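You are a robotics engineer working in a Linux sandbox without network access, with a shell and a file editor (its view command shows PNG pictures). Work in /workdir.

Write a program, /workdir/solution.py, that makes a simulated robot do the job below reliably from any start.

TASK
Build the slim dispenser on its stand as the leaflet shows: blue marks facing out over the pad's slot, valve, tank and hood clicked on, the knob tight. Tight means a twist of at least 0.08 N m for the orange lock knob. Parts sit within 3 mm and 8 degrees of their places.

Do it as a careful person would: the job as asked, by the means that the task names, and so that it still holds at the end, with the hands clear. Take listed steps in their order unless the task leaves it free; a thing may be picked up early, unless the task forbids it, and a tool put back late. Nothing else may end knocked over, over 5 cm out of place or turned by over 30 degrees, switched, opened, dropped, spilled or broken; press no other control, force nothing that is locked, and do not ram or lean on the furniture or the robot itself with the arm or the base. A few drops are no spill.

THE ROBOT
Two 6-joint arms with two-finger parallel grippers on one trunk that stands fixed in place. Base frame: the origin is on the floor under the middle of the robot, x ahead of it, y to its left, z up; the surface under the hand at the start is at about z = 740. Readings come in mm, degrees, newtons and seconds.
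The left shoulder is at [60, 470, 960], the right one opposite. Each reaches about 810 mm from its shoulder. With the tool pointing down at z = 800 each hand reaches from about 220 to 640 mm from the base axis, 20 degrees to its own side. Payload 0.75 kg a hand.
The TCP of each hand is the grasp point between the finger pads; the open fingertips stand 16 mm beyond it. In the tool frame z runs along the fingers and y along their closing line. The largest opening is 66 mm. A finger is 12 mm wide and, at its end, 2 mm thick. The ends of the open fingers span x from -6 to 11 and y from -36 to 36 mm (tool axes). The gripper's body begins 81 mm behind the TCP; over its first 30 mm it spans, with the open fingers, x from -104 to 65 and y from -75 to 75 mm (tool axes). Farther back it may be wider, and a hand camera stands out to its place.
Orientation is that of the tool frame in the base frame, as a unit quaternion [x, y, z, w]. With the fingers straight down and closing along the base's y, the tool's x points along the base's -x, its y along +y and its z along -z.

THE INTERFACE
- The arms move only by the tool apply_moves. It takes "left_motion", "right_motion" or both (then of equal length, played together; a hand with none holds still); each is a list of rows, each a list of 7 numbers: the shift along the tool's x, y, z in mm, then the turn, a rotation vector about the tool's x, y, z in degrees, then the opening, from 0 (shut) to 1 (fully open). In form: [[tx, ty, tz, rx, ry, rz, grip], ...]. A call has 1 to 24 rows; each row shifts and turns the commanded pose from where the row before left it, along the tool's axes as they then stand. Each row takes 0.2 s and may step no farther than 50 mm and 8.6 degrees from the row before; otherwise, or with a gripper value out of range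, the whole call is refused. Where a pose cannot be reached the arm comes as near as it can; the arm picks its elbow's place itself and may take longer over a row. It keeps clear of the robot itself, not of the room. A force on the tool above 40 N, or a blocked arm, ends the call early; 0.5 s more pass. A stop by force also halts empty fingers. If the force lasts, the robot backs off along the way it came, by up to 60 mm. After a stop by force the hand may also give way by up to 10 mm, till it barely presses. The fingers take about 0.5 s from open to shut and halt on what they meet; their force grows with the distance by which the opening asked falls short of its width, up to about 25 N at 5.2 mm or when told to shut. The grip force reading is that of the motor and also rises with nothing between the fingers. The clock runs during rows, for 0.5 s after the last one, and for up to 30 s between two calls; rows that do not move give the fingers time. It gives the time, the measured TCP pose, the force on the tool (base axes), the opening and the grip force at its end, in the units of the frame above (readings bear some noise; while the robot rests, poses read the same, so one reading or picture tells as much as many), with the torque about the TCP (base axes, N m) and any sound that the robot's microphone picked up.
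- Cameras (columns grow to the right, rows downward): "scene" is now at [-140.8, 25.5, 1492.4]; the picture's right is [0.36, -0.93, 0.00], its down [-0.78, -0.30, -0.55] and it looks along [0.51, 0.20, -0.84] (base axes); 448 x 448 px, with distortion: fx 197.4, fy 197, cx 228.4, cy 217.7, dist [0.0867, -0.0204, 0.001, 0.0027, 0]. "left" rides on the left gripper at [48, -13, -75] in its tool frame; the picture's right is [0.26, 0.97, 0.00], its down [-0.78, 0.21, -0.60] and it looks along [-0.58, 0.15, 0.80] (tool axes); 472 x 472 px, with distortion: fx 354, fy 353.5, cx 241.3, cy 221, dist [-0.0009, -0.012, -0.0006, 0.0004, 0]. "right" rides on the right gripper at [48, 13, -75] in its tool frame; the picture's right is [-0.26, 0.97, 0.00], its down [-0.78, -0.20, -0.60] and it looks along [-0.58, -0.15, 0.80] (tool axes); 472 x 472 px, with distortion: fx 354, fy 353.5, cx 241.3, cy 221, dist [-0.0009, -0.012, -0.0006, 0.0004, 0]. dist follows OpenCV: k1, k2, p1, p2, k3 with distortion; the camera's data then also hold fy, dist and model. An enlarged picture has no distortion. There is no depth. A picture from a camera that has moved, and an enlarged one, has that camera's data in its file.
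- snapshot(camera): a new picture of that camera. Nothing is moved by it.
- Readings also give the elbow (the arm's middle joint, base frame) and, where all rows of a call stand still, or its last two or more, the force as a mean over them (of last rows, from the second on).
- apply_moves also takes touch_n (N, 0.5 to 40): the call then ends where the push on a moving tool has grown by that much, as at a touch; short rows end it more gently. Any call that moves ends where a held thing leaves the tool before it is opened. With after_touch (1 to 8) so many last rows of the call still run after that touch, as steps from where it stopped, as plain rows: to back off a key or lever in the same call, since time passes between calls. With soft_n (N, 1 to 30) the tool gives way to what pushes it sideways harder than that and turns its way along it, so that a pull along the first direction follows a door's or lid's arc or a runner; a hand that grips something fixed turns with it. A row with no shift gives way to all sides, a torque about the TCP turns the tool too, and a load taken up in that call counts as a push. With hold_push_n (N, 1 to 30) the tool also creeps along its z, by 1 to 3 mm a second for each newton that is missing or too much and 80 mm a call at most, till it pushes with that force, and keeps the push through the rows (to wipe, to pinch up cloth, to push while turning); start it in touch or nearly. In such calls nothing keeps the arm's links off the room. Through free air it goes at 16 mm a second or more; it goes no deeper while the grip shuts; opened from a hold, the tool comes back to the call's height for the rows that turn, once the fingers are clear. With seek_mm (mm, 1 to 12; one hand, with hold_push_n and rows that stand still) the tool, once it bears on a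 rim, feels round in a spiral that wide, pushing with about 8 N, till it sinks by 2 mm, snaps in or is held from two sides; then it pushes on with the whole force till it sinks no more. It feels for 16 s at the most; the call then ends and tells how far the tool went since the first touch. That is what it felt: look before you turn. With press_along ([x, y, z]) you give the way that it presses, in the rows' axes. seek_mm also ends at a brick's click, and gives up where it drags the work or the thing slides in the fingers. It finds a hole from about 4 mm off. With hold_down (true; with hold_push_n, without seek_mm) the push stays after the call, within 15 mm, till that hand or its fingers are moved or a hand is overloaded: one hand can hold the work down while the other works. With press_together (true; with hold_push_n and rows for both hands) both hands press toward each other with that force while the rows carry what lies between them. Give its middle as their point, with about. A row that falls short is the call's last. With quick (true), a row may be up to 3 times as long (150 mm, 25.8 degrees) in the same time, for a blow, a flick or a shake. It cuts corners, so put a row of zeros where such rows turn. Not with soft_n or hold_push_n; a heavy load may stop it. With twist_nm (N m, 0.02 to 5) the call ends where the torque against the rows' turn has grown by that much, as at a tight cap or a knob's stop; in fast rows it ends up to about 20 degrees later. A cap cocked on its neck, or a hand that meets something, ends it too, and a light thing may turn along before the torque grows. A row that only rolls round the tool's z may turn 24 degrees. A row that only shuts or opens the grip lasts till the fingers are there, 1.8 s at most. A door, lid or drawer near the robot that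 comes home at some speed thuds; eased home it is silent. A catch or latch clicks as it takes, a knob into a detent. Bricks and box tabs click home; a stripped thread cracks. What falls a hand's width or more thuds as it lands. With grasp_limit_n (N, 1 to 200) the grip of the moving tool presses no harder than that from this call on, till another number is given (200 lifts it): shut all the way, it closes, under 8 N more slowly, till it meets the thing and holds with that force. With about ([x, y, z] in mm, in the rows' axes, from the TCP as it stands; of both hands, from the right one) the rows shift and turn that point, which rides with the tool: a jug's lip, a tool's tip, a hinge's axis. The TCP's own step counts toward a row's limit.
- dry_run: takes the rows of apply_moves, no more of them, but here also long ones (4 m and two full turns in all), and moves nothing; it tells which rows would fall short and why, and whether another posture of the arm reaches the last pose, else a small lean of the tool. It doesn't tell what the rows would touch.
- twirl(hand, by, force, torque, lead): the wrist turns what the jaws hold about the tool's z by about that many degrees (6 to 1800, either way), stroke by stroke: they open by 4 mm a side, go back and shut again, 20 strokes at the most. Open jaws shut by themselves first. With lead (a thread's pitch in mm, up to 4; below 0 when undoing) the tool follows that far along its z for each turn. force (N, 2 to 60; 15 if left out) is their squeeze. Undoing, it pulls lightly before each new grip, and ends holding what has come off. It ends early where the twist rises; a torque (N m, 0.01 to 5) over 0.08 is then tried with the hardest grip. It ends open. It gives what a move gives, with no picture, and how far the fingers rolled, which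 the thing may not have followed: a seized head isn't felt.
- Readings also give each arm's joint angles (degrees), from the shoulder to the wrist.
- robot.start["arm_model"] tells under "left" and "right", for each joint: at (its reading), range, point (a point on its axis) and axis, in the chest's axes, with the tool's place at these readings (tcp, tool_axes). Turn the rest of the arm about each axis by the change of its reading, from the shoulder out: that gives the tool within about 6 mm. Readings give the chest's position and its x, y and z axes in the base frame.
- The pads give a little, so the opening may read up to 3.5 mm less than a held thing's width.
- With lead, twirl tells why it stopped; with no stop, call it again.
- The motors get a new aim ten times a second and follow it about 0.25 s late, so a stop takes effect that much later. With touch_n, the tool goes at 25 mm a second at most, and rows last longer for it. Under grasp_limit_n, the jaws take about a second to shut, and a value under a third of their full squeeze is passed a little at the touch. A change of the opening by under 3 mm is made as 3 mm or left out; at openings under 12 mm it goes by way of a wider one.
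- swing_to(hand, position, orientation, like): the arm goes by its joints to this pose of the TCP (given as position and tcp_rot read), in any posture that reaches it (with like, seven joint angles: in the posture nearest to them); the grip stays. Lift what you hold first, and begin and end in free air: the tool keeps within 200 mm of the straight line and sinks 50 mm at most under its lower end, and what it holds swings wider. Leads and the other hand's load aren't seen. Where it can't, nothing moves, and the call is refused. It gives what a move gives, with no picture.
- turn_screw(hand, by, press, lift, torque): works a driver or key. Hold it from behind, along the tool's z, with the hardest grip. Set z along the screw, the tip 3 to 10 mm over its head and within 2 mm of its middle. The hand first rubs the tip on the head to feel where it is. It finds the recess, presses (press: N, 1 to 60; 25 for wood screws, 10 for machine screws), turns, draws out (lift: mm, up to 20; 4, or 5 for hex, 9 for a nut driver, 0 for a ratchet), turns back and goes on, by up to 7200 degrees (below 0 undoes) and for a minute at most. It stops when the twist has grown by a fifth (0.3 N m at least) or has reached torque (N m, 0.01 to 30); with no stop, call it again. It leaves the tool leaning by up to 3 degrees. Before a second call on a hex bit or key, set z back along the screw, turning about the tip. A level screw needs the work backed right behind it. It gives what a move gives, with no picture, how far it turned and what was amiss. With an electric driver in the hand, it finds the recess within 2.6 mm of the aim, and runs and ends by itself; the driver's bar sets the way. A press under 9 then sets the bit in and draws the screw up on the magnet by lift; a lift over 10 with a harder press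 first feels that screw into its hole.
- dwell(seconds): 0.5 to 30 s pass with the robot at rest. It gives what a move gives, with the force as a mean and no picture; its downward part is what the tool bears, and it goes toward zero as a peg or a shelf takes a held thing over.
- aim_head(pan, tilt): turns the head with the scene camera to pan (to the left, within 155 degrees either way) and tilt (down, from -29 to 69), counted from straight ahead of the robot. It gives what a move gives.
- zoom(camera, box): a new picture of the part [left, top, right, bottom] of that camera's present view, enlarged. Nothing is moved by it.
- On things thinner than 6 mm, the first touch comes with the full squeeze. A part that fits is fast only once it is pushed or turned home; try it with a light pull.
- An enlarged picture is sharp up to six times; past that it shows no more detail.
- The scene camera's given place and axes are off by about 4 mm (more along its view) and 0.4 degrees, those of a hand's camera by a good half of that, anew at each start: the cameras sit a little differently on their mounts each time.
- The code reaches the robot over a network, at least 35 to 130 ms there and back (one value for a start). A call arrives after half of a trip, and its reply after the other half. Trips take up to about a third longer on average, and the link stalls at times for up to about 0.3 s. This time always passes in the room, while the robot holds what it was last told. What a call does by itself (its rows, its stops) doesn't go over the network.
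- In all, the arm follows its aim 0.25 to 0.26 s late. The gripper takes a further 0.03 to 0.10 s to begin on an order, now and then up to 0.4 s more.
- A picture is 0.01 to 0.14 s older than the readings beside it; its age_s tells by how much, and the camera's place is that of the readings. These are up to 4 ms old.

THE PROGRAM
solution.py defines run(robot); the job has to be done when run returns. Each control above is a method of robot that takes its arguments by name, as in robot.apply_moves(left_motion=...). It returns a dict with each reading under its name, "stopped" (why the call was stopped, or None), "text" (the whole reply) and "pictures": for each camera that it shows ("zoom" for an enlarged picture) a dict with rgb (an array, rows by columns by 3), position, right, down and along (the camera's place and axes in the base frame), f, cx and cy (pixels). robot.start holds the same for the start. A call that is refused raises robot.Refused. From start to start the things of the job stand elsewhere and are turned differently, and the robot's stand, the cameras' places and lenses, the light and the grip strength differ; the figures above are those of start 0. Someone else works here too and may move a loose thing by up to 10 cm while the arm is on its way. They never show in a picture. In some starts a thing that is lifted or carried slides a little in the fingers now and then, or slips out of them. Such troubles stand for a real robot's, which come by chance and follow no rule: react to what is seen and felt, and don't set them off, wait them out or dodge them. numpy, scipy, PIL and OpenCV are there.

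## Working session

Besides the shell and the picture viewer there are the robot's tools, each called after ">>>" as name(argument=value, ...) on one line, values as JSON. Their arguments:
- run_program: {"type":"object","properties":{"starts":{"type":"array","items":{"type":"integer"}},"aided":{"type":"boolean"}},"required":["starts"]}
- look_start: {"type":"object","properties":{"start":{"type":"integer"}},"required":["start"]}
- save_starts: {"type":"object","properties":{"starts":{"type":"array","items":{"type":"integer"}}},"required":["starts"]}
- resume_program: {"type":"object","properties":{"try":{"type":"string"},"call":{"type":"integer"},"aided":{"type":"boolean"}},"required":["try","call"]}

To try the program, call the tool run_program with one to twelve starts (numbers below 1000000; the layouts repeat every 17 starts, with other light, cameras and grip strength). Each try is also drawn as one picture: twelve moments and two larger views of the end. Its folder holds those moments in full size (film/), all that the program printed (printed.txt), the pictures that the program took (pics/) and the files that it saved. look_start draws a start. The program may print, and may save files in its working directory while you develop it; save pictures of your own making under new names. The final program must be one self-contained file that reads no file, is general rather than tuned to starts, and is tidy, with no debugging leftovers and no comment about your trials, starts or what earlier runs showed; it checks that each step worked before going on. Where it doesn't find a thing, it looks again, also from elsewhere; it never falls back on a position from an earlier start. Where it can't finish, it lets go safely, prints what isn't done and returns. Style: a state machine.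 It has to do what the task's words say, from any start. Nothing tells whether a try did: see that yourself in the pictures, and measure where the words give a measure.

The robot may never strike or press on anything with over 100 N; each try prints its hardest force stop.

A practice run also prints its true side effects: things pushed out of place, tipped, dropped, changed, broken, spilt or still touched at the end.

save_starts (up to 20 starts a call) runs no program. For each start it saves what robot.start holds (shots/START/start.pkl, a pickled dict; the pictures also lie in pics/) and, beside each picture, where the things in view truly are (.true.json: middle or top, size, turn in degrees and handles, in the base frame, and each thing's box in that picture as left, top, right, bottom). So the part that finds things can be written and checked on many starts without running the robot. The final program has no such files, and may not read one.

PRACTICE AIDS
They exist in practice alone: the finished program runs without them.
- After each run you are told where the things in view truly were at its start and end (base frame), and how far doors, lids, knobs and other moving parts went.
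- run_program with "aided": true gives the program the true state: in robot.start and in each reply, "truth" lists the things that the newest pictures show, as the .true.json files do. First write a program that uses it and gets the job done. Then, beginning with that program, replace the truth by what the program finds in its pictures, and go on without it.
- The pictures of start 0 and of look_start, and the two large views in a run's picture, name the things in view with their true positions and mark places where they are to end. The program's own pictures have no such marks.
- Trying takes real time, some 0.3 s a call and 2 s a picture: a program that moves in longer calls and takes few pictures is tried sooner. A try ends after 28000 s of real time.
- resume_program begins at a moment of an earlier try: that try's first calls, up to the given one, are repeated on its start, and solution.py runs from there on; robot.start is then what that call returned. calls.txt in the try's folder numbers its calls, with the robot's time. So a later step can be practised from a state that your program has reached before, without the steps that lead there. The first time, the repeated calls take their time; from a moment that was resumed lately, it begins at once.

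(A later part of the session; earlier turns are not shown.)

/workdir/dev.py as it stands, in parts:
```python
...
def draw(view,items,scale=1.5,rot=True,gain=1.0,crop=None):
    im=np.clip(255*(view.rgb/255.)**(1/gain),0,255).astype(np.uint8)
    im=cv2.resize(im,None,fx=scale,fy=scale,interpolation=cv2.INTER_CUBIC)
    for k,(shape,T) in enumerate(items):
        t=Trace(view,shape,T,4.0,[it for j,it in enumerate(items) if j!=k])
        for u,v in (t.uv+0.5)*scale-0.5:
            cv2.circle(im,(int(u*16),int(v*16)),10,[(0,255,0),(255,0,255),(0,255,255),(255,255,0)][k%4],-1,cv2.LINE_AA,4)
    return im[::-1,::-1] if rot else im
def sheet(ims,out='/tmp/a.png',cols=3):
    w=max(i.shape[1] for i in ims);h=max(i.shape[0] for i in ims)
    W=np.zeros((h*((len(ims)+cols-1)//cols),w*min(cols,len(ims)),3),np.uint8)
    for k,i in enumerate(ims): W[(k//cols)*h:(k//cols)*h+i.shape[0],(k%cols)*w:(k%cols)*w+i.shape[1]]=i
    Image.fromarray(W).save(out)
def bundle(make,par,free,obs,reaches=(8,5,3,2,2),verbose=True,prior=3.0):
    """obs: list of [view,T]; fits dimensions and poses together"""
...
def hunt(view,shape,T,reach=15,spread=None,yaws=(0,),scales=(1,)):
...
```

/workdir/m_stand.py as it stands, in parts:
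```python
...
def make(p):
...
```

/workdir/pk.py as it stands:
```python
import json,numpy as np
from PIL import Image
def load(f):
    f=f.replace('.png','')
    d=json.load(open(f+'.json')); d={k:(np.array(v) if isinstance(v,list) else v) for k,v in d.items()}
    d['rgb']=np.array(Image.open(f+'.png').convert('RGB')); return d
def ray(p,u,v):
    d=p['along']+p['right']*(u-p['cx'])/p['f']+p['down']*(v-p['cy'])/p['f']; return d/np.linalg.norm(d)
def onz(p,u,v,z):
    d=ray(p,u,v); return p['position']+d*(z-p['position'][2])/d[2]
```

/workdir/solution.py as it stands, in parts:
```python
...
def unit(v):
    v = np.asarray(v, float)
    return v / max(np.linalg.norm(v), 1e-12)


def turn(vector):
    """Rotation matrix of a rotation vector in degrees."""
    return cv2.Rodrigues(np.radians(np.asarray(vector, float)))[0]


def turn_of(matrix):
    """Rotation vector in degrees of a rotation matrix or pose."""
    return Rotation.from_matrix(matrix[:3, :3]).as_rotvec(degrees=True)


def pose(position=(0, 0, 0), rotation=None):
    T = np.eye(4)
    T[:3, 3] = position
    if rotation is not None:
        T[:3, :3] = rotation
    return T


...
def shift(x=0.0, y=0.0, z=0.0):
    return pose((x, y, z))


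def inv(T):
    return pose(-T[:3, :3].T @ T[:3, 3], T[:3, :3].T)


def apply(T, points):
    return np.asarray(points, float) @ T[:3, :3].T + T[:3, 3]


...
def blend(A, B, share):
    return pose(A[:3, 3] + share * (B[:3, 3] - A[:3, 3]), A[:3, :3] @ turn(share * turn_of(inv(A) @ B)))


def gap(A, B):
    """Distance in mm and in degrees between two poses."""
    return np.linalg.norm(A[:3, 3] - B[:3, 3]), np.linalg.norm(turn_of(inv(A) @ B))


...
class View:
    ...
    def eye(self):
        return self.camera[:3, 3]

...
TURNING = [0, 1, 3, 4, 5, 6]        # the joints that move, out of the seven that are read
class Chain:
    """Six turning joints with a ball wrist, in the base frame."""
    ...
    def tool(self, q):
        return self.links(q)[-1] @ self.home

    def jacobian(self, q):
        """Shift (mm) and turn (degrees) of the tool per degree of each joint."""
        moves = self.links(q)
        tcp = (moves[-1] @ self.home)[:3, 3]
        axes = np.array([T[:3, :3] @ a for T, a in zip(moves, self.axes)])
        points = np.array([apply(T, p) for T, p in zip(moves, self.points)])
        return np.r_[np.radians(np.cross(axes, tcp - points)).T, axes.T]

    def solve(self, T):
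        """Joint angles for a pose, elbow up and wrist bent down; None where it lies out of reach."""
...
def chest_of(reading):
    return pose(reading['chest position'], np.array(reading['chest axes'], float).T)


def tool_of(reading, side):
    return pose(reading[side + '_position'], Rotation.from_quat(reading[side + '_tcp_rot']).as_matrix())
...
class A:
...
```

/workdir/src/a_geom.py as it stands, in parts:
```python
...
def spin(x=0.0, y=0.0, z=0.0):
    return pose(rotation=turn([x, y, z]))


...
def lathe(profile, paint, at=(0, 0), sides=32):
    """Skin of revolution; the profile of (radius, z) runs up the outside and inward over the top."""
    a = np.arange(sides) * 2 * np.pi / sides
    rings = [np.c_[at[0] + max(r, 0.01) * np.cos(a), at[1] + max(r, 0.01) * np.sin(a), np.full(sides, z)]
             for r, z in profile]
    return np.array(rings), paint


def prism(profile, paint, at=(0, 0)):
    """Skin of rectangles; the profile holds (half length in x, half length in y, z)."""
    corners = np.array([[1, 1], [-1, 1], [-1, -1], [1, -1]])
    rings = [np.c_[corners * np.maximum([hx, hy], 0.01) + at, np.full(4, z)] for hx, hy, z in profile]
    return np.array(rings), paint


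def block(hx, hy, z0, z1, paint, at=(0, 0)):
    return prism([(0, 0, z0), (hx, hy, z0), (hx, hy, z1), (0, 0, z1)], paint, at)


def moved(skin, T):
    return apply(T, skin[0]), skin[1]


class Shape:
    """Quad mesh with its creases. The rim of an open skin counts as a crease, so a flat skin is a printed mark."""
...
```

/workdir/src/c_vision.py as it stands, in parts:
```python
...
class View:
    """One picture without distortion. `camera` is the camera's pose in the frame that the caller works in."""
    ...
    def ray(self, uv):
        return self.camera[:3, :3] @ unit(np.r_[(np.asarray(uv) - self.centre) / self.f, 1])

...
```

```bash
cd /workdir
cat > src/e_arm.py <<'EOF'
# --------------------------------------------------------------------------- moving an arm

SLACK = np.array([0.24, 0.68, 0.46, 0.12, 0.16, 0.2])       # degrees by which a joint trails its aim
STILL = np.array([0.03, 0.03, 0.04, 0.1, 0.08, 0.15])       # smaller changes are not worth breaking loose for
STIFFNESS = np.array([1.5, 3.8, 3.2, 0.5, 1.0, 0.3])        # N m per degree
WIDEST = 66.0


class Setback(Exception):
    """A step did not work out; the state machine decides how to go on."""


def nudged(T, twist):
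    return pose(T[:3, 3] + twist[:3], turn(twist[3:]) @ T[:3, :3])


def twist_between(A, B):
    return np.r_[B[:3, 3] - A[:3, 3], turn_of(B @ inv(A))]


def line(A, B, mm=35.0, degrees=7.0):
    far, turned = gap(A, B)
    n = int(max(1, np.ceil(far / mm), np.ceil(turned / degrees)))
    return [blend(A, B, (i + 1) / n) for i in range(n)]


class Link:
    """The robot with its newest reading."""

    def __init__(self, robot):
        self.robot, self.reading = robot, robot.start

    def call(self, control, **arguments):
        self.reading = getattr(self.robot, control)(**arguments)
        return self.reading

    def zoom(self, camera, box):
        return self.robot.zoom(camera=camera, box=[int(round(v)) for v in box])['pictures']['zoom']


class Arm:
    """Moves one arm in terms of its readings, making up for the joints' friction."""

    def __init__(self, link, side):
        self.link, self.side = link, side
        self.chain = Chain(link.robot.start['arm_model'][side], chest_of(link.robot.start))
        self.aim = self.read
        self.slack = np.zeros(6)
        self.grip = min(self.width / WIDEST, 1.0)

    def reading(self, name):
        return np.array(self.link.reading[self.side + '_' + name], float)

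    @property
    def read(self):
        return tool_of(self.link.reading, self.side)

    @property
    def width(self):
        return float(self.reading('grip_width'))

    @property
    def force(self):
        return self.reading('wrist_force')

    @property
    def q(self):
        q = self.chain.solve(self.read)
        return self.reading('joint angles')[TURNING] if q is None else q

    def lag(self):
        J = self.chain.jacobian(self.q)
        weights = np.r_[1, 1, 1, 4, 4, 4][:, None]
        return np.linalg.solve((J * weights).T @ (J * weights) + np.eye(6) * 0.02,
                               (J * weights).T @ (twist_between(self.read, self.aim) * weights[:, 0]))

    def send(self, aims, **options):
        """Plays the poses as rows. Returns why the robot ended early, or None."""
        poses = []
        for T in aims:
            poses += line(poses[-1] if poses else self.aim, T, 49.0, 8.5)
        for first in range(0, len(poses), 24):
            rows = []
            for T in poses[first:first + 24]:
                step = inv(self.aim) @ T
                rows.append([*map(float, step[:3, 3]), *map(float, turn_of(step)), float(self.grip)])
                self.aim = T
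            reply = self.link.call('apply_moves', **{self.side + '_motion': rows}, **options)
            trouble = reply['stopped'] or next((l for l in reply['text'].split('\n') if 'out of reach' in l), None)
            if trouble:
                self.aim, self.slack = self.read, np.zeros(6)
                return trouble
        return None

    def follow(self, path, **options):
        """Takes the tool along the poses, leading each joint by its slack."""
        start = self.q
        centre, lead, turned_at = self.lag() - self.slack, self.slack.copy(), start.copy()
        aims = []
        for T in path:
            q = self.chain.solve(T)
            if q is None:
                raise Setback('a pose lies out of reach')
            moving = np.abs(q - turned_at) > STILL
            lead = np.where(moving, np.sign(q - turned_at) * SLACK, lead)
            turned_at = np.where(moving, q, turned_at)
            aims.append(nudged(T, self.chain.jacobian(q) @ (centre + lead)))
        trouble = self.send(aims, **options)
        if not trouble:
            slid = np.abs(self.q - start) > 0.25
            self.slack = np.where(slid, 0.9 * lead, np.clip(self.lag() - centre, -SLACK, SLACK))
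        return trouble

    def settle(self, T, within=0.6, tries=6):
        """Closes in on the pose till the reading agrees with it."""
        for _ in range(tries):
            far, turned = gap(self.read, T)
            if far < within and turned < 0.7:
                break
            trouble = self.follow(line(self.read, T, 10.0, 3.0))
            if trouble:
                return trouble
        return None

    def sweep(self, q_from, q_to, mm=35.0):
        """Poses along the straight way in joint space."""
        probe = [self.chain.tool(q_from + s * (q_to - q_from)) for s in np.linspace(0, 1, 9)]
        steps = np.array([gap(a, b) for a, b in zip(probe, probe[1:])]).max(0) * 8
        n = int(max(1, np.ceil(steps[0] / mm), np.ceil(steps[1] / 7.0)))
        return [self.chain.tool(q_from + (i + 1) / n * (q_to - q_from)) for i in range(n)]

    def set_opening(self, mm, **options):
        self.grip = float(np.clip(mm / WIDEST, 0, 1))
        return self.send([self.aim], **options)
EOF
cat > exlib.py <<'EOF'
import pickle
def lean(p,yaw,tilt): return pose(p,turn([0,0,yaw])@turn([0,-tilt,0])@np.diag([-1.,1,-1]))
class Ex:
    def __init__(s,robot):
        s.link=Link(robot); s.arms={h:Arm(s.link,h) for h in('left','right')}; s.rec=[]
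        st=robot.start; s.mount={}
        s.lens={h:{k:st['pictures'][h][k] for k in('f','cx','cy')} for h in('left','right')} if 'left' in st['pictures'] else None
        for h in('left','right'):
            sg=-1 if h=='left' else 1
            u,_,vt=np.linalg.svd(np.array([[-0.26*sg,0.97,0],[-0.78,-0.205*sg,-0.6],[-0.58,-0.15*sg,0.8]]).T)
            s.mount[h]=pose((48,13*sg,-75),u@vt)
    def go(s,h,T,fine=False):
        a=s.arms[h]; q=a.chain.solve(T)
        if q is None or q[4]<12 or np.abs(q[3:]).max()>170 or q[2]<22: print('skip',q); return False
        t=a.follow(a.sweep(a.q,q))
        e0=twist_between(T,a.read)
        if fine: t=t or a.settle(T)
        print(h,'go',T[:3,3].round(0),e0.round(1),twist_between(T,a.read).round(1),t or ''); return True
    def look(s,h,P,dist,yaw,tilt,fine=False):
        T=lean((0,0,0),yaw,tilt); m=s.mount[h]; d=unit(m[:3,2]-0.33*m[:3,1])
        T[:3,3]=np.array(P)-T[:3,:3]@(m[:3,3]+d*dist); return s.go(h,T,fine)
    def shot(s,h,P,size,tag):
        C=s.arms[h].read@s.mount[h]; l=apply(inv(C),P); uv=np.array([241,221])+354*l[:2]/l[2]
        hw=np.clip(354*size/l[2]/2,40,236); uv=np.clip(uv,hw,472-hw)
        z=s.link.zoom(h,[uv[0]-hw,uv[1]-hw,uv[0]+hw,uv[1]+hw])
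        s.rec.append(dict(tag=tag,h=h,pic=z,last={k:v for k,v in s.link.reading.items() if k not in('pictures','truth')}))
    def save(s): pickle.dump(s.rec,open('rec.pkl','wb'))
EOF
cat > ex5.py <<'EOF'
def run(robot):
    e=Ex(robot); L,R=e.arms['left'],e.arms['right']
    e.go('right',lean((330,-470,1050),0,0))
    e.go('left',lean((420,120,900),-20,25))
    for w in (66,50,36,24):
        L.set_opening(w); e.shot('left',L.read[:3,3],500,'finger')
    L.set_opening(66)
    for name,P,size,views in [('tank',(340+30,264+70,770),130,[(-113,30,200),(-80,45,200),(-150,25,200)]),('tank',(340-30,264-70,770),130,[(67,30,200),(40,35,200)]),('tank',(340,264,770),220,[(-23,25,260),(-60,0,260)]),
        ('hood',(306,119,755),120,[(-50,25,200),(-50,-10,200),(-110,25,200),(30,25,200)]),('knob',(465,206,747),60,[(-40,30,200),(-40,-5,180)]),('strainer',(293,27,758),80,[(-60,35,200),(-60,0,200)])]:
        for yaw,tilt,dist in views:
            if e.look('left',P,dist,yaw,tilt,True): e.shot('left',P,size,name)
        e.go('left',shift(z=60)@L.read)
    e.go('left',lean((330,470,1050),0,0))
    for name,P,size,views in [('pad',(435,-55,772),110,[(20,20,200),(50,35,200),(100,30,200),(45,0,200)]),('rack',(322,-100,765),210,[(0,10,260),(50,20,260),(100,25,250)]),
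         ('pump',(325,-125,785),110,[(20,40,180),(50,0,180)]),('nozzle',(330,-211,762),70,[(10,40,180),(50,0,180)])]:
        for yaw,tilt,dist in views:
            if e.look('right',P,dist,yaw,tilt,True): e.shot('right',P,size,name)
    e.go('right',lean((420,-100,900),20,25))
    for w in (66,50,36,24):
        R.set_opening(w); e.shot('right',R.read[:3,3],500,'finger')
    e.save()
EOF
cat src/*.py exlib.py ex5.py > solution.py
```

```text
(no output)
```

>>> run_program(starts=[4], aided=true)

```text
start 4: the program ran to its end; ended at 183 s after 179 calls; force stops 0; side effects: none; picture: runs/007_start4/film.png
truly, at the start (base frame, mm): white nozzle middle [330.0, -211.0, 760.0], turned 49.0 degrees; blue pump middle [325.0, -100.0, 784.0], turned -90.0 degrees; grey push pad middle [435.0, -55.0, 775.0], turned -90.0 degrees; yellow strainer middle [293.0, 27.0, 758.0], turned -18.0 degrees; red valve middle [325.0, -150.0, 776.0], turned -90.0 degrees; dispenser tank body middle [340.0, 264.0, 768.0], turned 67.0 degrees; tank hood middle [306.0, 119.0, 757.0], turned 44.0 degrees; orange lock knob middle [465.0, 206.0, 747.0], turned -160.0 degrees; dispenser leaflet middle [639.0, 90.0, 873.0], turned -90.0 degrees
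truly, at the end (base frame, mm): white nozzle middle [330.0, -211.0, 760.0], turned 49.0 degrees; blue pump middle [325.0, -100.0, 784.0], turned -90.0 degrees; grey push pad middle [435.0, -55.0, 775.0], turned -90.0 degrees; yellow strainer middle [293.0, 27.0, 758.0], turned -18.0 degrees; red valve middle [325.0, -150.0, 776.0], turned -90.0 degrees; dispenser tank body middle [340.0, 264.0, 768.0], turned 67.0 degrees; tank hood middle [306.0, 119.0, 757.0], turned 44.0 degrees; orange lock knob middle [465.0, 206.0, 747.0], turned -160.0 degrees; dispenser leaflet middle [639.0, 90.0, 873.0], turned -90.0 degrees; blue cartridge middle [400.0, 570.0, 772.0], turned -90.0 degrees; chrome push cap middle [440.0, 740.0, 861.0], turned -90.0 degrees
0.1 -0.2  0.1  0.2] [-1.  -0.5 -0.1 -0.2  0.1  0.2] 
left go [244. 296. 912.] [-0.4 -0.4  3.  -1.1 -0.5  0.1] [ 0.5  1.2  2.7 -0.1 -0.2 -0.1] 
left go [317. 288. 942.] [-0.2 -1.6 -3.8  0.1  0.5  0.1] [ 0.5 -1.  -1.1 -0.3  0.  -0.2] 
left go [ 318.  286. 1000.] [-0.2  0.9  0.3  0.   0.   0. ] [-0.2  0.9  0.3  0.   0.   0. ] 
left go [265. 163. 853.] [-1.1  0.8  0.2  0.4 -0.2 -0.5] [ 0.5 -1.5  1.7 -0.4 -0.3 -0.3] 
left go [308. 112. 870.] [-1.   0.9 -2.6  0.1  0.4 -0.1] [-0.1  0.1 -0.6 -0.1  0.   0.1] 
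left go [324. 177. 853.] [-0.  -1.1  3.4 -0.5 -0.   0.3] [-0.2 -0.5 -0.1 -0.4 -0.2  0.1] 
left go [255.  86. 853.] [ 3.5  0.6 -0.6 -0.  -1.   0.1] [-0.3  0.4 -1.  -0.3 -0.1 -0.1] 
left go [255.  86. 912.] [ 0.5 -0.6  0.9 -0.2 -0.1 -0. ] [ 0.5 -0.6  0.9 -0.2 -0.1 -0. ] 
skip [ 29.93561037  12.15338862 127.37298861  24.97646788  11.94326174
 -33.27619745]
left go [465. 204. 843.] [ 1.  -0.9  1.9 -0.6  0.2  0.4] [-1.  -0.1 -1.  -0.  -0.1 -0. ] 
left go [464. 204. 902.] [-0.9  0.7 -0.8  0.3  0.2  0.2] [-0.9  0.7 -0.8  0.3  0.2  0.2] 
skip [ 64.19228426  12.05595203 128.93974434 -30.5606031    4.73023496
  33.87337448]
left go [284.  37. 873.] [-0.7  1.   2.4 -0.  -0.8 -0.3] [-0.8  0.7 -0.6  0.1  0.5 -0. ] 
left go [283.  38. 932.] [ 0.3  0.1 -1.5  0.   0.   0. ] [ 0.3  0.1 -1.5  0.   0.   0. ] 
left go [ 330.  470. 1050.] [-0.5 -1.   3.  -1.  -0.6 -0.1] [-0.5 -1.   3.  -1.  -0.6 -0.1] 
right go [385. -70. 875.] [-1.   1.7 -4.8 -1.  -0.1  0.5] [ 0.1 -0.4 -0.3  0.   0.3 -0.5] 
skip [ 47.29541861  18.02294955 115.12039611   7.47650924  11.98740179
  -9.56904027]
right go [ 444. -123.  865.] [ 1.6 -0.   2.9  0.1 -0.2 -0.6] [-0.2 -0.1 -0.5  0.2 -0.  -0.1] 
right go [423. -62. 887.] [ 0.2 -0.2 -0.8 -0.2 -0.1  0.5] [-0.1 -0.3  0.4  0.1  0.  -0.2] 
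right go [261. -92. 928.] [ 1.   0.9  2.9  0.2 -0.6  0.5] [ 0.2  0.5  0.5  0.2 -0.1  0.1] 
right go [ 259. -163.  915.] [ 1.3  0.   3.1  0.3 -0.3 -0.3] [-0.4  1.3  1.9  0.4 -0.2  0.1] 
right go [ 331. -194.  900.] [0.6 1.7 0.4 0.3 0.2 0. ] [-0.4 -0.  -0.  -0.   0.2  0. ] 
right go [ 262. -147.  854.] [ 1.4 -0.7 -1.7 -0.5 -0.2 -0.2] [ 0.4  1.   0.9  0.2 -0.2 -0.1] 
right go [ 319. -130.  881.] [ 0.3  1.6 -1.6  0.5 -0.3 -0.2] [0.4 0.2 0.2 0.  0.  0.2] 
right go [ 264. -221.  831.] [ 2.7 -1.7  1.8 -0.1 -0.2 -0.3] [ 0.7 -0.3  1.7  0.3  0.1 -0.4] 
right go [ 324. -216.  858.] [-0.3  1.2 -0.3 -0.  -0.3  0.1] [ 0.1  0.4 -0.4  0.5 -0.   0.2] 
right go [ 420. -100.  900.] [ 1.3 -4.3 -4.4 -0.6  0.4 -0.2] [ 1.3 -4.3 -4.4 -0.6  0.4 -0.2]
```

```bash
cd /workdir; cat >> dev.py <<'EOF'
def lastrun(): return sorted(glob.glob('/workdir/runs/*'))[-1]
def recs(run=None): return pickle.load(open((run or lastrun())+'/rec.pkl','rb'))
EOF
cat > t.py <<'EOF'
from dev import *
rec=recs(); print(lastrun(),[(i,r['tag']) for i,r in enumerate(rec)])
sheet([draw(View(r['pic']),[],0.85,gain=1.5) for r in rec if r['tag'] in('tank','hood','knob','strainer')],cols=4)
EOF
python3 t.py; cut -c1-120 $(ls -d runs/* | tail -1)/printed.txt | head -14
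```

```text
/workdir/runs/007_start4 [(0, 'finger'), (1, 'finger'), (2, 'finger'), (3, 'finger'), (4, 'tank'), (5, 'tank'), (6, 'tank'), (7, 'tank'), (8, 'tank'), (9, 'tank'), (10, 'tank'), (11, 'hood'), (12, 'hood'), (13, 'hood'), (14, 'hood'), (15, 'knob'), (16, 'strainer'), (17, 'pad'), (18, 'pad'), (19, 'pad'), (20, 'rack'), (21, 'rack'), (22, 'rack'), (23, 'pump'), (24, 'pump'), (25, 'nozzle'), (26, 'nozzle'), (27, 'finger'), (28, 'finger'), (29, 'finger'), (30, 'finger')]
right go [ 330. -470. 1050.] [-0.8  0.7 -0.4  0.5  0.  -0.2] [-0.8  0.7 -0.4  0.5  0.  -0.2] 
left go [420. 120. 900.] [-1.7  1.3 -1.7  0.3  0.7  0.3] [-1.7  1.3 -1.7  0.3  0.7  0.3] 
left go [394. 399. 863.] [ 1.2 -3.7  0.7 -1.   0.2 -0.1] [ 0.3 -0.2  0.9  0.1 -0.1  0.1] 
left go [351. 423. 842.] [-0.4 -2.3  0.3 -0.3 -0.1 -0.7] [ 0.   0.1 -0.5  0.  -0.2  0.4] 
left go [421. 367. 868.] [ 1.5  4.  -0.   0.5 -0.7  0.7] [ 0.3 -0.  -0.5  0.2  0.  -0.4] 
left go [421. 367. 928.] [-0.6 -0.1  0.  -0.1 -0.   0. ] [-0.6 -0.1  0.  -0.1 -0.   0. ] 
left go [286. 129. 863.] [ 5.1 -2.3  4.3 -0.2 -1.3 -0. ] [-0.2  0.3 -0.2 -0.2 -0.2 -0.4] 
left go [253. 142. 856.] [ 0.2 -0.1  0.6  0.1 -0.2  0.5] [-0.2  0.7  0.2  0.3 -0.1 -0.1] 
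left go [253. 143. 916.] [-1.  -0.5 -0.1 -0.2  0.1  0.2] [-1.  -0.5 -0.1 -0.2  0.1  0.2] 
left go [244. 296. 912.] [-0.4 -0.4  3.  -1.1 -0.5  0.1] [ 0.5  1.2  2.7 -0.1 -0.2 -0.1] 
left go [317. 288. 942.] [-0.2 -1.6 -3.8  0.1  0.5  0.1] [ 0.5 -1.  -1.1 -0.3  0.  -0.2] 
left go [ 318.  286. 1000.] [-0.2  0.9  0.3  0.   0.   0. ] [-0.2  0.9  0.3  0.   0.   0. ] 
left go [265. 163. 853.] [-1.1  0.8  0.2  0.4 -0.2 -0.5] [ 0.5 -1.5  1.7 -0.4 -0.3 -0.3] 
left go [308. 112. 870.] [-1.   0.9 -2.6  0.1  0.4 -0.1] [-0.1  0.1 -0.6 -0.1  0.   0.1] 
```

View /tmp/a.png

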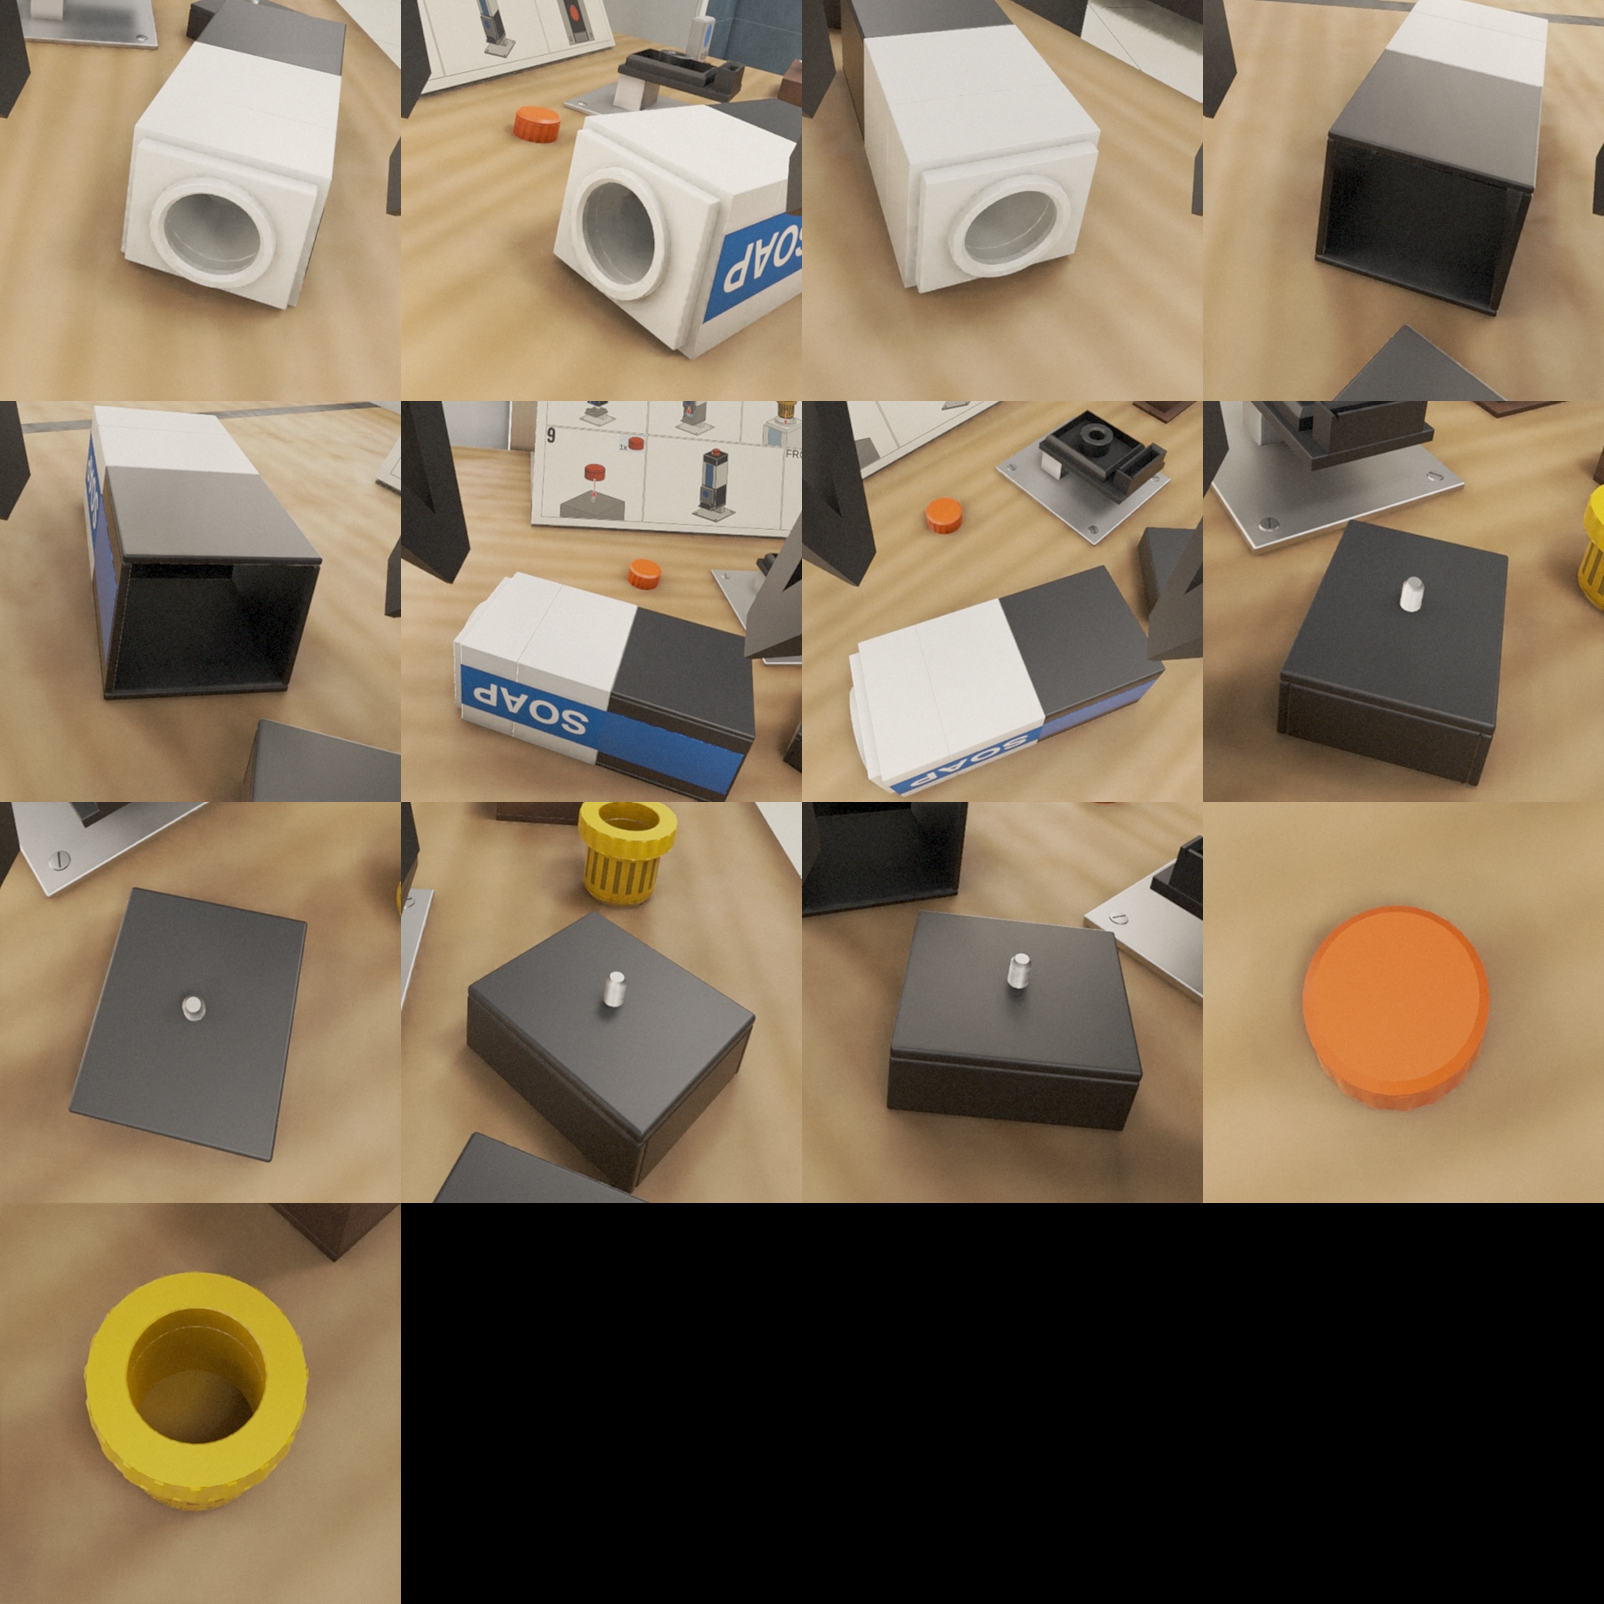

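```bash
cd /workdir; cat > m_parts.py <<'EOF'
from dev import *
def P(p): return type('P',(),p)
def tank(p):
    g=P(p)
    return Shape([prism([(33-g.w,g.hy-g.w,g.zd-3),(33-g.w,g.hy-g.w,0),(33,g.hy,0),(33,g.hy,g.zd)],'dark'),
      prism([(33,g.hy,g.zd),(33,g.hy,g.z1),(g.sx,g.sy,g.z1),(g.sx,g.sy,g.z2),(0.1,0.1,g.z2)],'white'),
      lathe([(g.r,g.z2),(g.r,g.z3),(g.rc,g.z3),(g.rh,g.z3-g.cd),(g.rh,g.z2+.01)],'white'),
      moved(prism([(g.z1/2,g.l,0),(0,0,0)],'blue'),shift(-33.05,0,g.z1/2)@spin(y=-90))])
def hood(p):
    g=P(p)
    return Shape([block(33,g.hy,0,g.h,'dark'),lathe([(g.r,g.h),(g.r,g.t-g.c),(g.rt,g.t),(0,g.t)],'steel',sides=16)])
def knob(p):
    g=P(p); return Shape([lathe([(0,0),(13.3,0),(13.3,g.h-g.c),(g.rt,g.h),(0,g.h)],'orange')])
def strainer(p):
    g=P(p); return Shape([lathe([(0,0),(g.rb,0),(g.r,g.c),(g.r,g.z1),(g.R,g.z1),(g.R,37),(g.ri,37),(g.ri,g.zi),(0,g.zi)],'yellow')])
def nozzle(p):
    g=P(p); return Shape([lathe([(0,0),(g.rt,0),(g.r,g.zt),(g.r,g.z1),(12,g.z1),(12,g.h-g.c),(12-g.c,g.h),(g.rc,g.h),(g.rh,g.h-g.cd),(g.rh,g.zi),(0,g.zi)],'white')])
def rack(p):
    g=P(p)
    sk=[block(g.hx,g.hy,0,g.h,'brown'),lathe([(g.rh,g.h+.05),(0,g.h+.05)],'dark',(0,50),16),
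       lathe([(g.sr,g.h+.5),(0,g.h+.5)],'steel',(g.sx,-g.sy),16),lathe([(g.sr,g.h+.5),(0,g.h+.5)],'steel',(-g.sx,g.sy),16),
       lathe([(g.pR,g.h),(g.pR,g.p1),(g.pr,g.p1),(g.pr,g.ph-g.pc),(g.pr-g.pc,g.ph),(g.prc,g.ph),(g.prh,g.ph-g.pcd),(g.prh,g.pzi),(0,g.pzi)],'blue'),
       lathe([(g.vr,g.h),(g.vr,g.vh-g.vc),(g.vr-g.vc,g.vh),(0,g.vh)],'red',(0,-50)),lathe([(g.vd,g.vh+.05),(0,g.vh+.05)],'dark',(0,-50),16)]
    return Shape(sk)
def pad(p):
    g=P(p)
    return Shape([block(g.bx,g.by,0,g.bz,'brown'),block(g.hx,g.hy,g.bz,g.hz,'brown'),
      prism([(0,0,g.z0),(g.x-g.c,g.y-g.c,g.z0),(g.x,g.y,g.z0+g.c),(g.x,g.y,g.z1-g.c),(g.x-g.c,g.y-g.c,g.z1),(0,0,g.z1)],'grey',(g.o,0)),
      moved(lathe([(g.dr,0),(0,0)],'blue'),shift(g.o-g.x-.05,0,g.dz)@spin(y=-90))])
rec=recs('runs/007_start4')
def job(make,par,tags,T0,fixed=(),reach=15,out=None):
    obs=[]
    for r in rec:
        if r['tag'] in tags:
            v=View(r['pic']); T,s=hunt(v,make(par),T0,reach,yaws=(-3,0,3),scales=(0.96,1,1.04)); obs.append([v,T])
    par=bundle(make,par,[k for k in par if k not in fixed],obs,(12,10,8,6,5,3,2,2),prior=2)
    print([ (T[:3,3]-T0[:3,3]).round(1).tolist() for v,T in obs])
    return [draw(v,[(make(par),T)],0.85,gain=1.4) for v,T in obs]
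if __name__=='__main__':
    a=job(tank,dict(hy=28,w=2.5,zd=68,z1=141,z2=148,z3=152,sx=30,sy=25,r=20.5,rc=17.5,rh=16,cd=1.5,l=14),['tank'],pose((340,264,768))@spin(z=67)@spin(y=90)@spin(z=-90)@shift(z=-76))
    b=job(hood,dict(hy=28,h=24,r=3,t=34,c=1,rt=2),['hood'],pose((306,119,740))@spin(z=44+90))
    c=job(knob,dict(h=14,c=1,rt=12.3),['knob'],pose((465,206,740)),fixed=['h'])
    d=job(strainer,dict(rb=13,r=15,c=2,z1=28,R=20.3,ri=12.5,zi=3),['strainer'],pose((293,27,740)),fixed=['R','zi','rb','c'])
    e=job(nozzle,dict(rt=2.5,r=5.7,zt=6,z1=28,h=40,c=.5,rc=7.5,rh=6,cd=1.6,zi=30),['nozzle'],pose((330,-211,740)),fixed=['h'])
    f=job(rack,dict(hx=22,hy=75,h=36,rh=6,sr=4,sx=16,sy=69,pR=14,p1=52,pr=13.5,ph=62,pc=.5,prc=7.5,prh=6,pcd=1.6,pzi=53,vr=11,vh=45,vc=1,vd=4),['rack','pump'],pose((325,-100,740)))
    g=job(pad,dict(bx=19,by=33,bz=4,hx=10,hy=27,hz=20,z0=21,z1=67,x=7,y=23,c=1.2,o=0,dr=12,dz=49),['pad'],pose((435,-55,740)),fixed=['z1'])
    sheet([a[1],a[4],a[5],b[2],e[0],f[0],f[3],g[1]],cols=4)
EOF
python3 m_parts.py
```

```text
hy=27.92±0.03 w=3.30±0.04 zd=65.77±0.08 z1=142.22±0.12 z2=148.17±0.12 z3=150.74±0.13 sx=29.43±0.04 sy=24.33±0.04 r=21.00±0.05 rc=16.42±0.03 rh=16.81±0.07 cd=1.76±1.92 l=15.43±0.07
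scores [0.74 0.69 0.75 0.71 0.71 0.83 0.83]
[[-9.0, 2.9, -2.4], [-8.4, -1.2, -2.4], [-7.2, 4.5, -1.1], [4.1, 1.3, 0.8], [4.2, -0.8, 1.7], [-0.0, 0.7, -3.4], [-3.3, 3.1, -2.7]]
hy=27.83±0.02 h=24.18±0.06 r=3.09±0.04 t=33.84±0.12 c=1.26±0.19 rt=1.97±0.07
scores [0.83 0.87 0.69 0.78]
[[0.6, -0.7, -1.7], [0.9, 0.8, -0.5], [-2.5, -0.5, -1.7], [4.0, -0.7, 1.0]]
c=1.60±0.08 rt=11.81±0.02
scores [0.7]
[[-0.2, 1.3, 2.6]]
r=15.12±0.11 z1=26.30±0.21 ri=12.89±0.02
scores [0.69]
[[1.2, 0.8, -1.7]]
rt=1.97±0.31 r=5.14±0.08 zt=5.62±0.28 z1=28.91±0.11 c=-0.00±0.02 rc=7.39±0.03 rh=5.91±0.02 cd=1.11±0.07 zi=31.79±0.16
scores [0.15 0.82]
[[3.8, -10.8, 8.3], [-6.4, 11.3, -1.2]]
hx=24.94±0.03 hy=74.85±0.07 h=33.80±0.21 rh=6.24±0.07 sr=3.59±0.06 sx=18.00±0.09 sy=67.99±0.09 pR=14.21±0.03 p1=49.90±0.24 pr=13.52±0.03 ph=61.60±0.24 pc=0.01±0.03 prc=6.62±0.09 prh=5.91±0.13 pcd=1.40±0.92 pzi=53.08±0.36 vr=11.03±0.03 vh=44.16±0.22 vc=-0.01±0.03 vd=3.89±0.08
scores [0.3  0.87 0.83 0.8  0.8 ]
[[-11.3, 5.0, -9.8], [-7.1, 6.2, -0.3], [8.8, 15.9, 11.8], [-2.4, -12.4, -8.5], [-7.9, 12.8, 0.7]]
bx=20.67±0.05 by=36.21±0.09 bz=3.81±0.05 hx=11.80±0.03 hy=27.98±0.07 hz=20.86±0.07 z0=23.30±0.07 x=6.90±0.03 y=23.66±0.07 c=-0.01±0.02 o=0.16±0.04 dr=12.49±0.05 dz=51.39±0.08
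scores [0.71 0.79 0.75]
[[-4.4, 4.3, -11.5], [8.3, 17.3, 7.1], [-8.3, 14.1, -8.9]]
```

View /tmp/a.png

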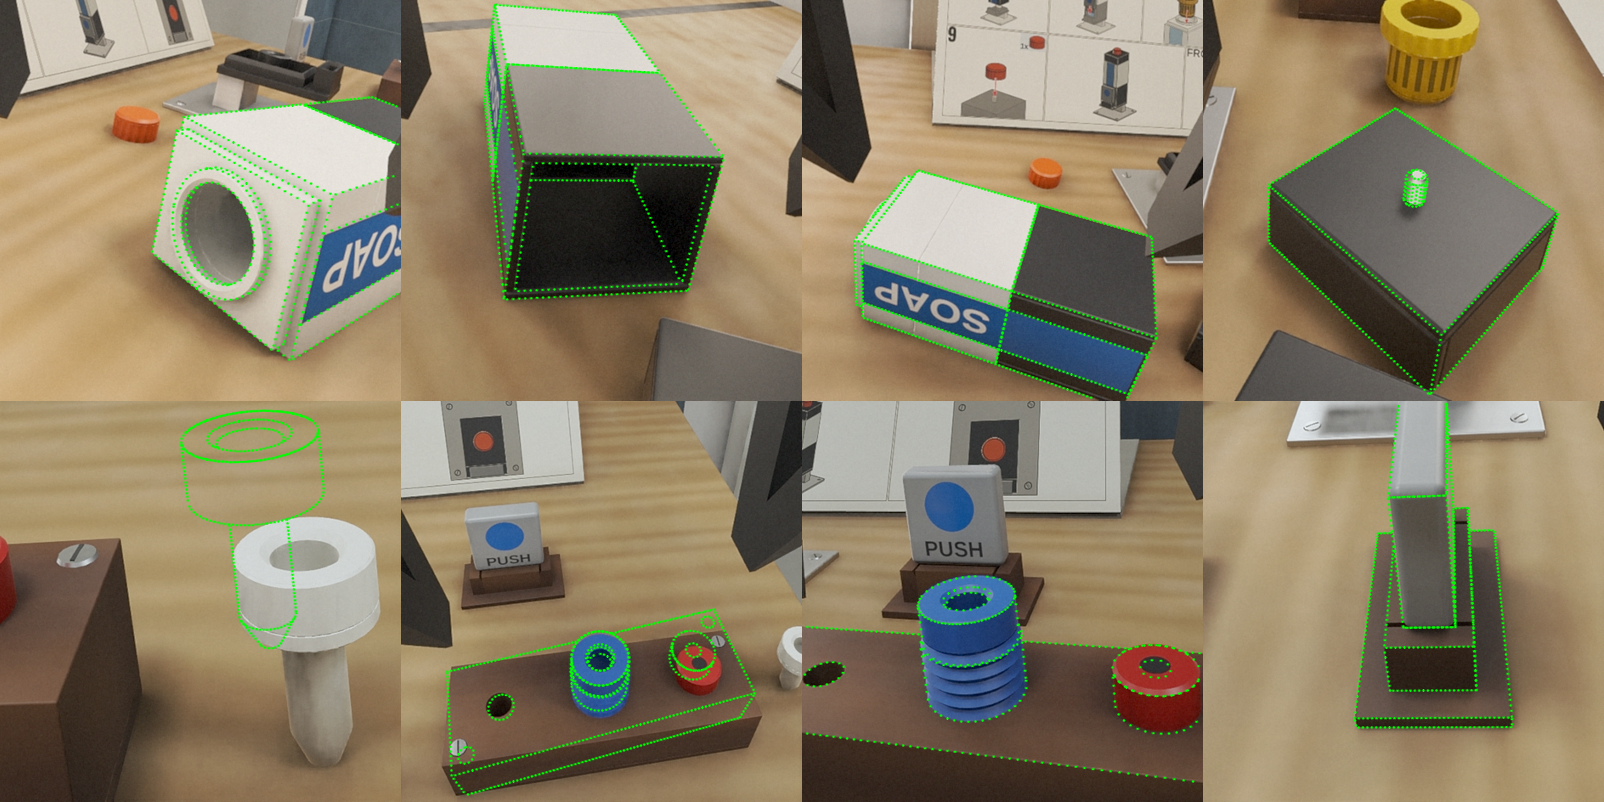

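```bash
cd /workdir
cat > t.py <<'EOF'
from dev import *
rec=recs('runs/007_start4')
ims=[]
for i in (0,2,3,29):
    v=View(rec[i]['pic']); im=draw(v,[],1.4,rot=False,gain=2.2); ims.append(im); print(v.f,v.centre,rec[i]['last'][rec[i]['h']+'_grip_width'])
sheet(ims,cols=2)
# side views from the other hand
Z=sorted(glob.glob('runs/004_start4/pics/*zoom.png'))
for z,pts,ax,val in((Z[18],[(1117,1126),(1147,1123),(1044,1345),(1050,1362),(1075,1368),(1210,1272),(1224,1315),(1134,1182),(1094,1325),(1172,1313)],1,160-33),(Z[19],[(1560,1145),(1568,1145),(1512,1250),(1497,1320),(1503,1350),(1572,1250),(1578,1300),(1654,1132),(1662,1132),(1726,1235),(1755,1300),(1700,1335)],1,160)):
    p=load(z); ox=944 if z==Z[18] else 1416
    for x,y in pts:
        from pk import ray
        d=ray(p,x-ox,y-944); X=p['position']+d*(val-p['position'][ax])/d[ax]; print((X-[300,160,1101]).round(1),end=' ')
    print()
EOF
python3 t.py
```

```text
349.2 [241.6 220.1] 66.0
349.2 [241.6 220.1] 36.0
349.2 [241.6 220.1] 24.0
349.2 [241.6 220.1] 36.0
[ 12.2 -33.    7.7] [  2.4 -33.    9. ] [ 52.3 -33.   75. ] [ 51.5 -33.   81. ] [ 43.2 -33.   84.3] [ -7.3 -33.   60. ] [ -8.7 -33.   74.3] [ 10.5 -33.   26.9] [ 33.6 -33.   70.9] [  7.3 -33.   71.1] 
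[30.4  0.   8.9] [27.5  0.   9.6] [57.2  0.  44. ] [68.9  0.  69.5] [69.1  0.  81.3] [34.2  0.  48.3] [35.9  0.  67.1] [-4.2  0.  12.1] [-7.   0.  12.7] [-21.1   0.   53.2] [-26.1   0.   77.4] [-5.2  0.  86.7] 
```

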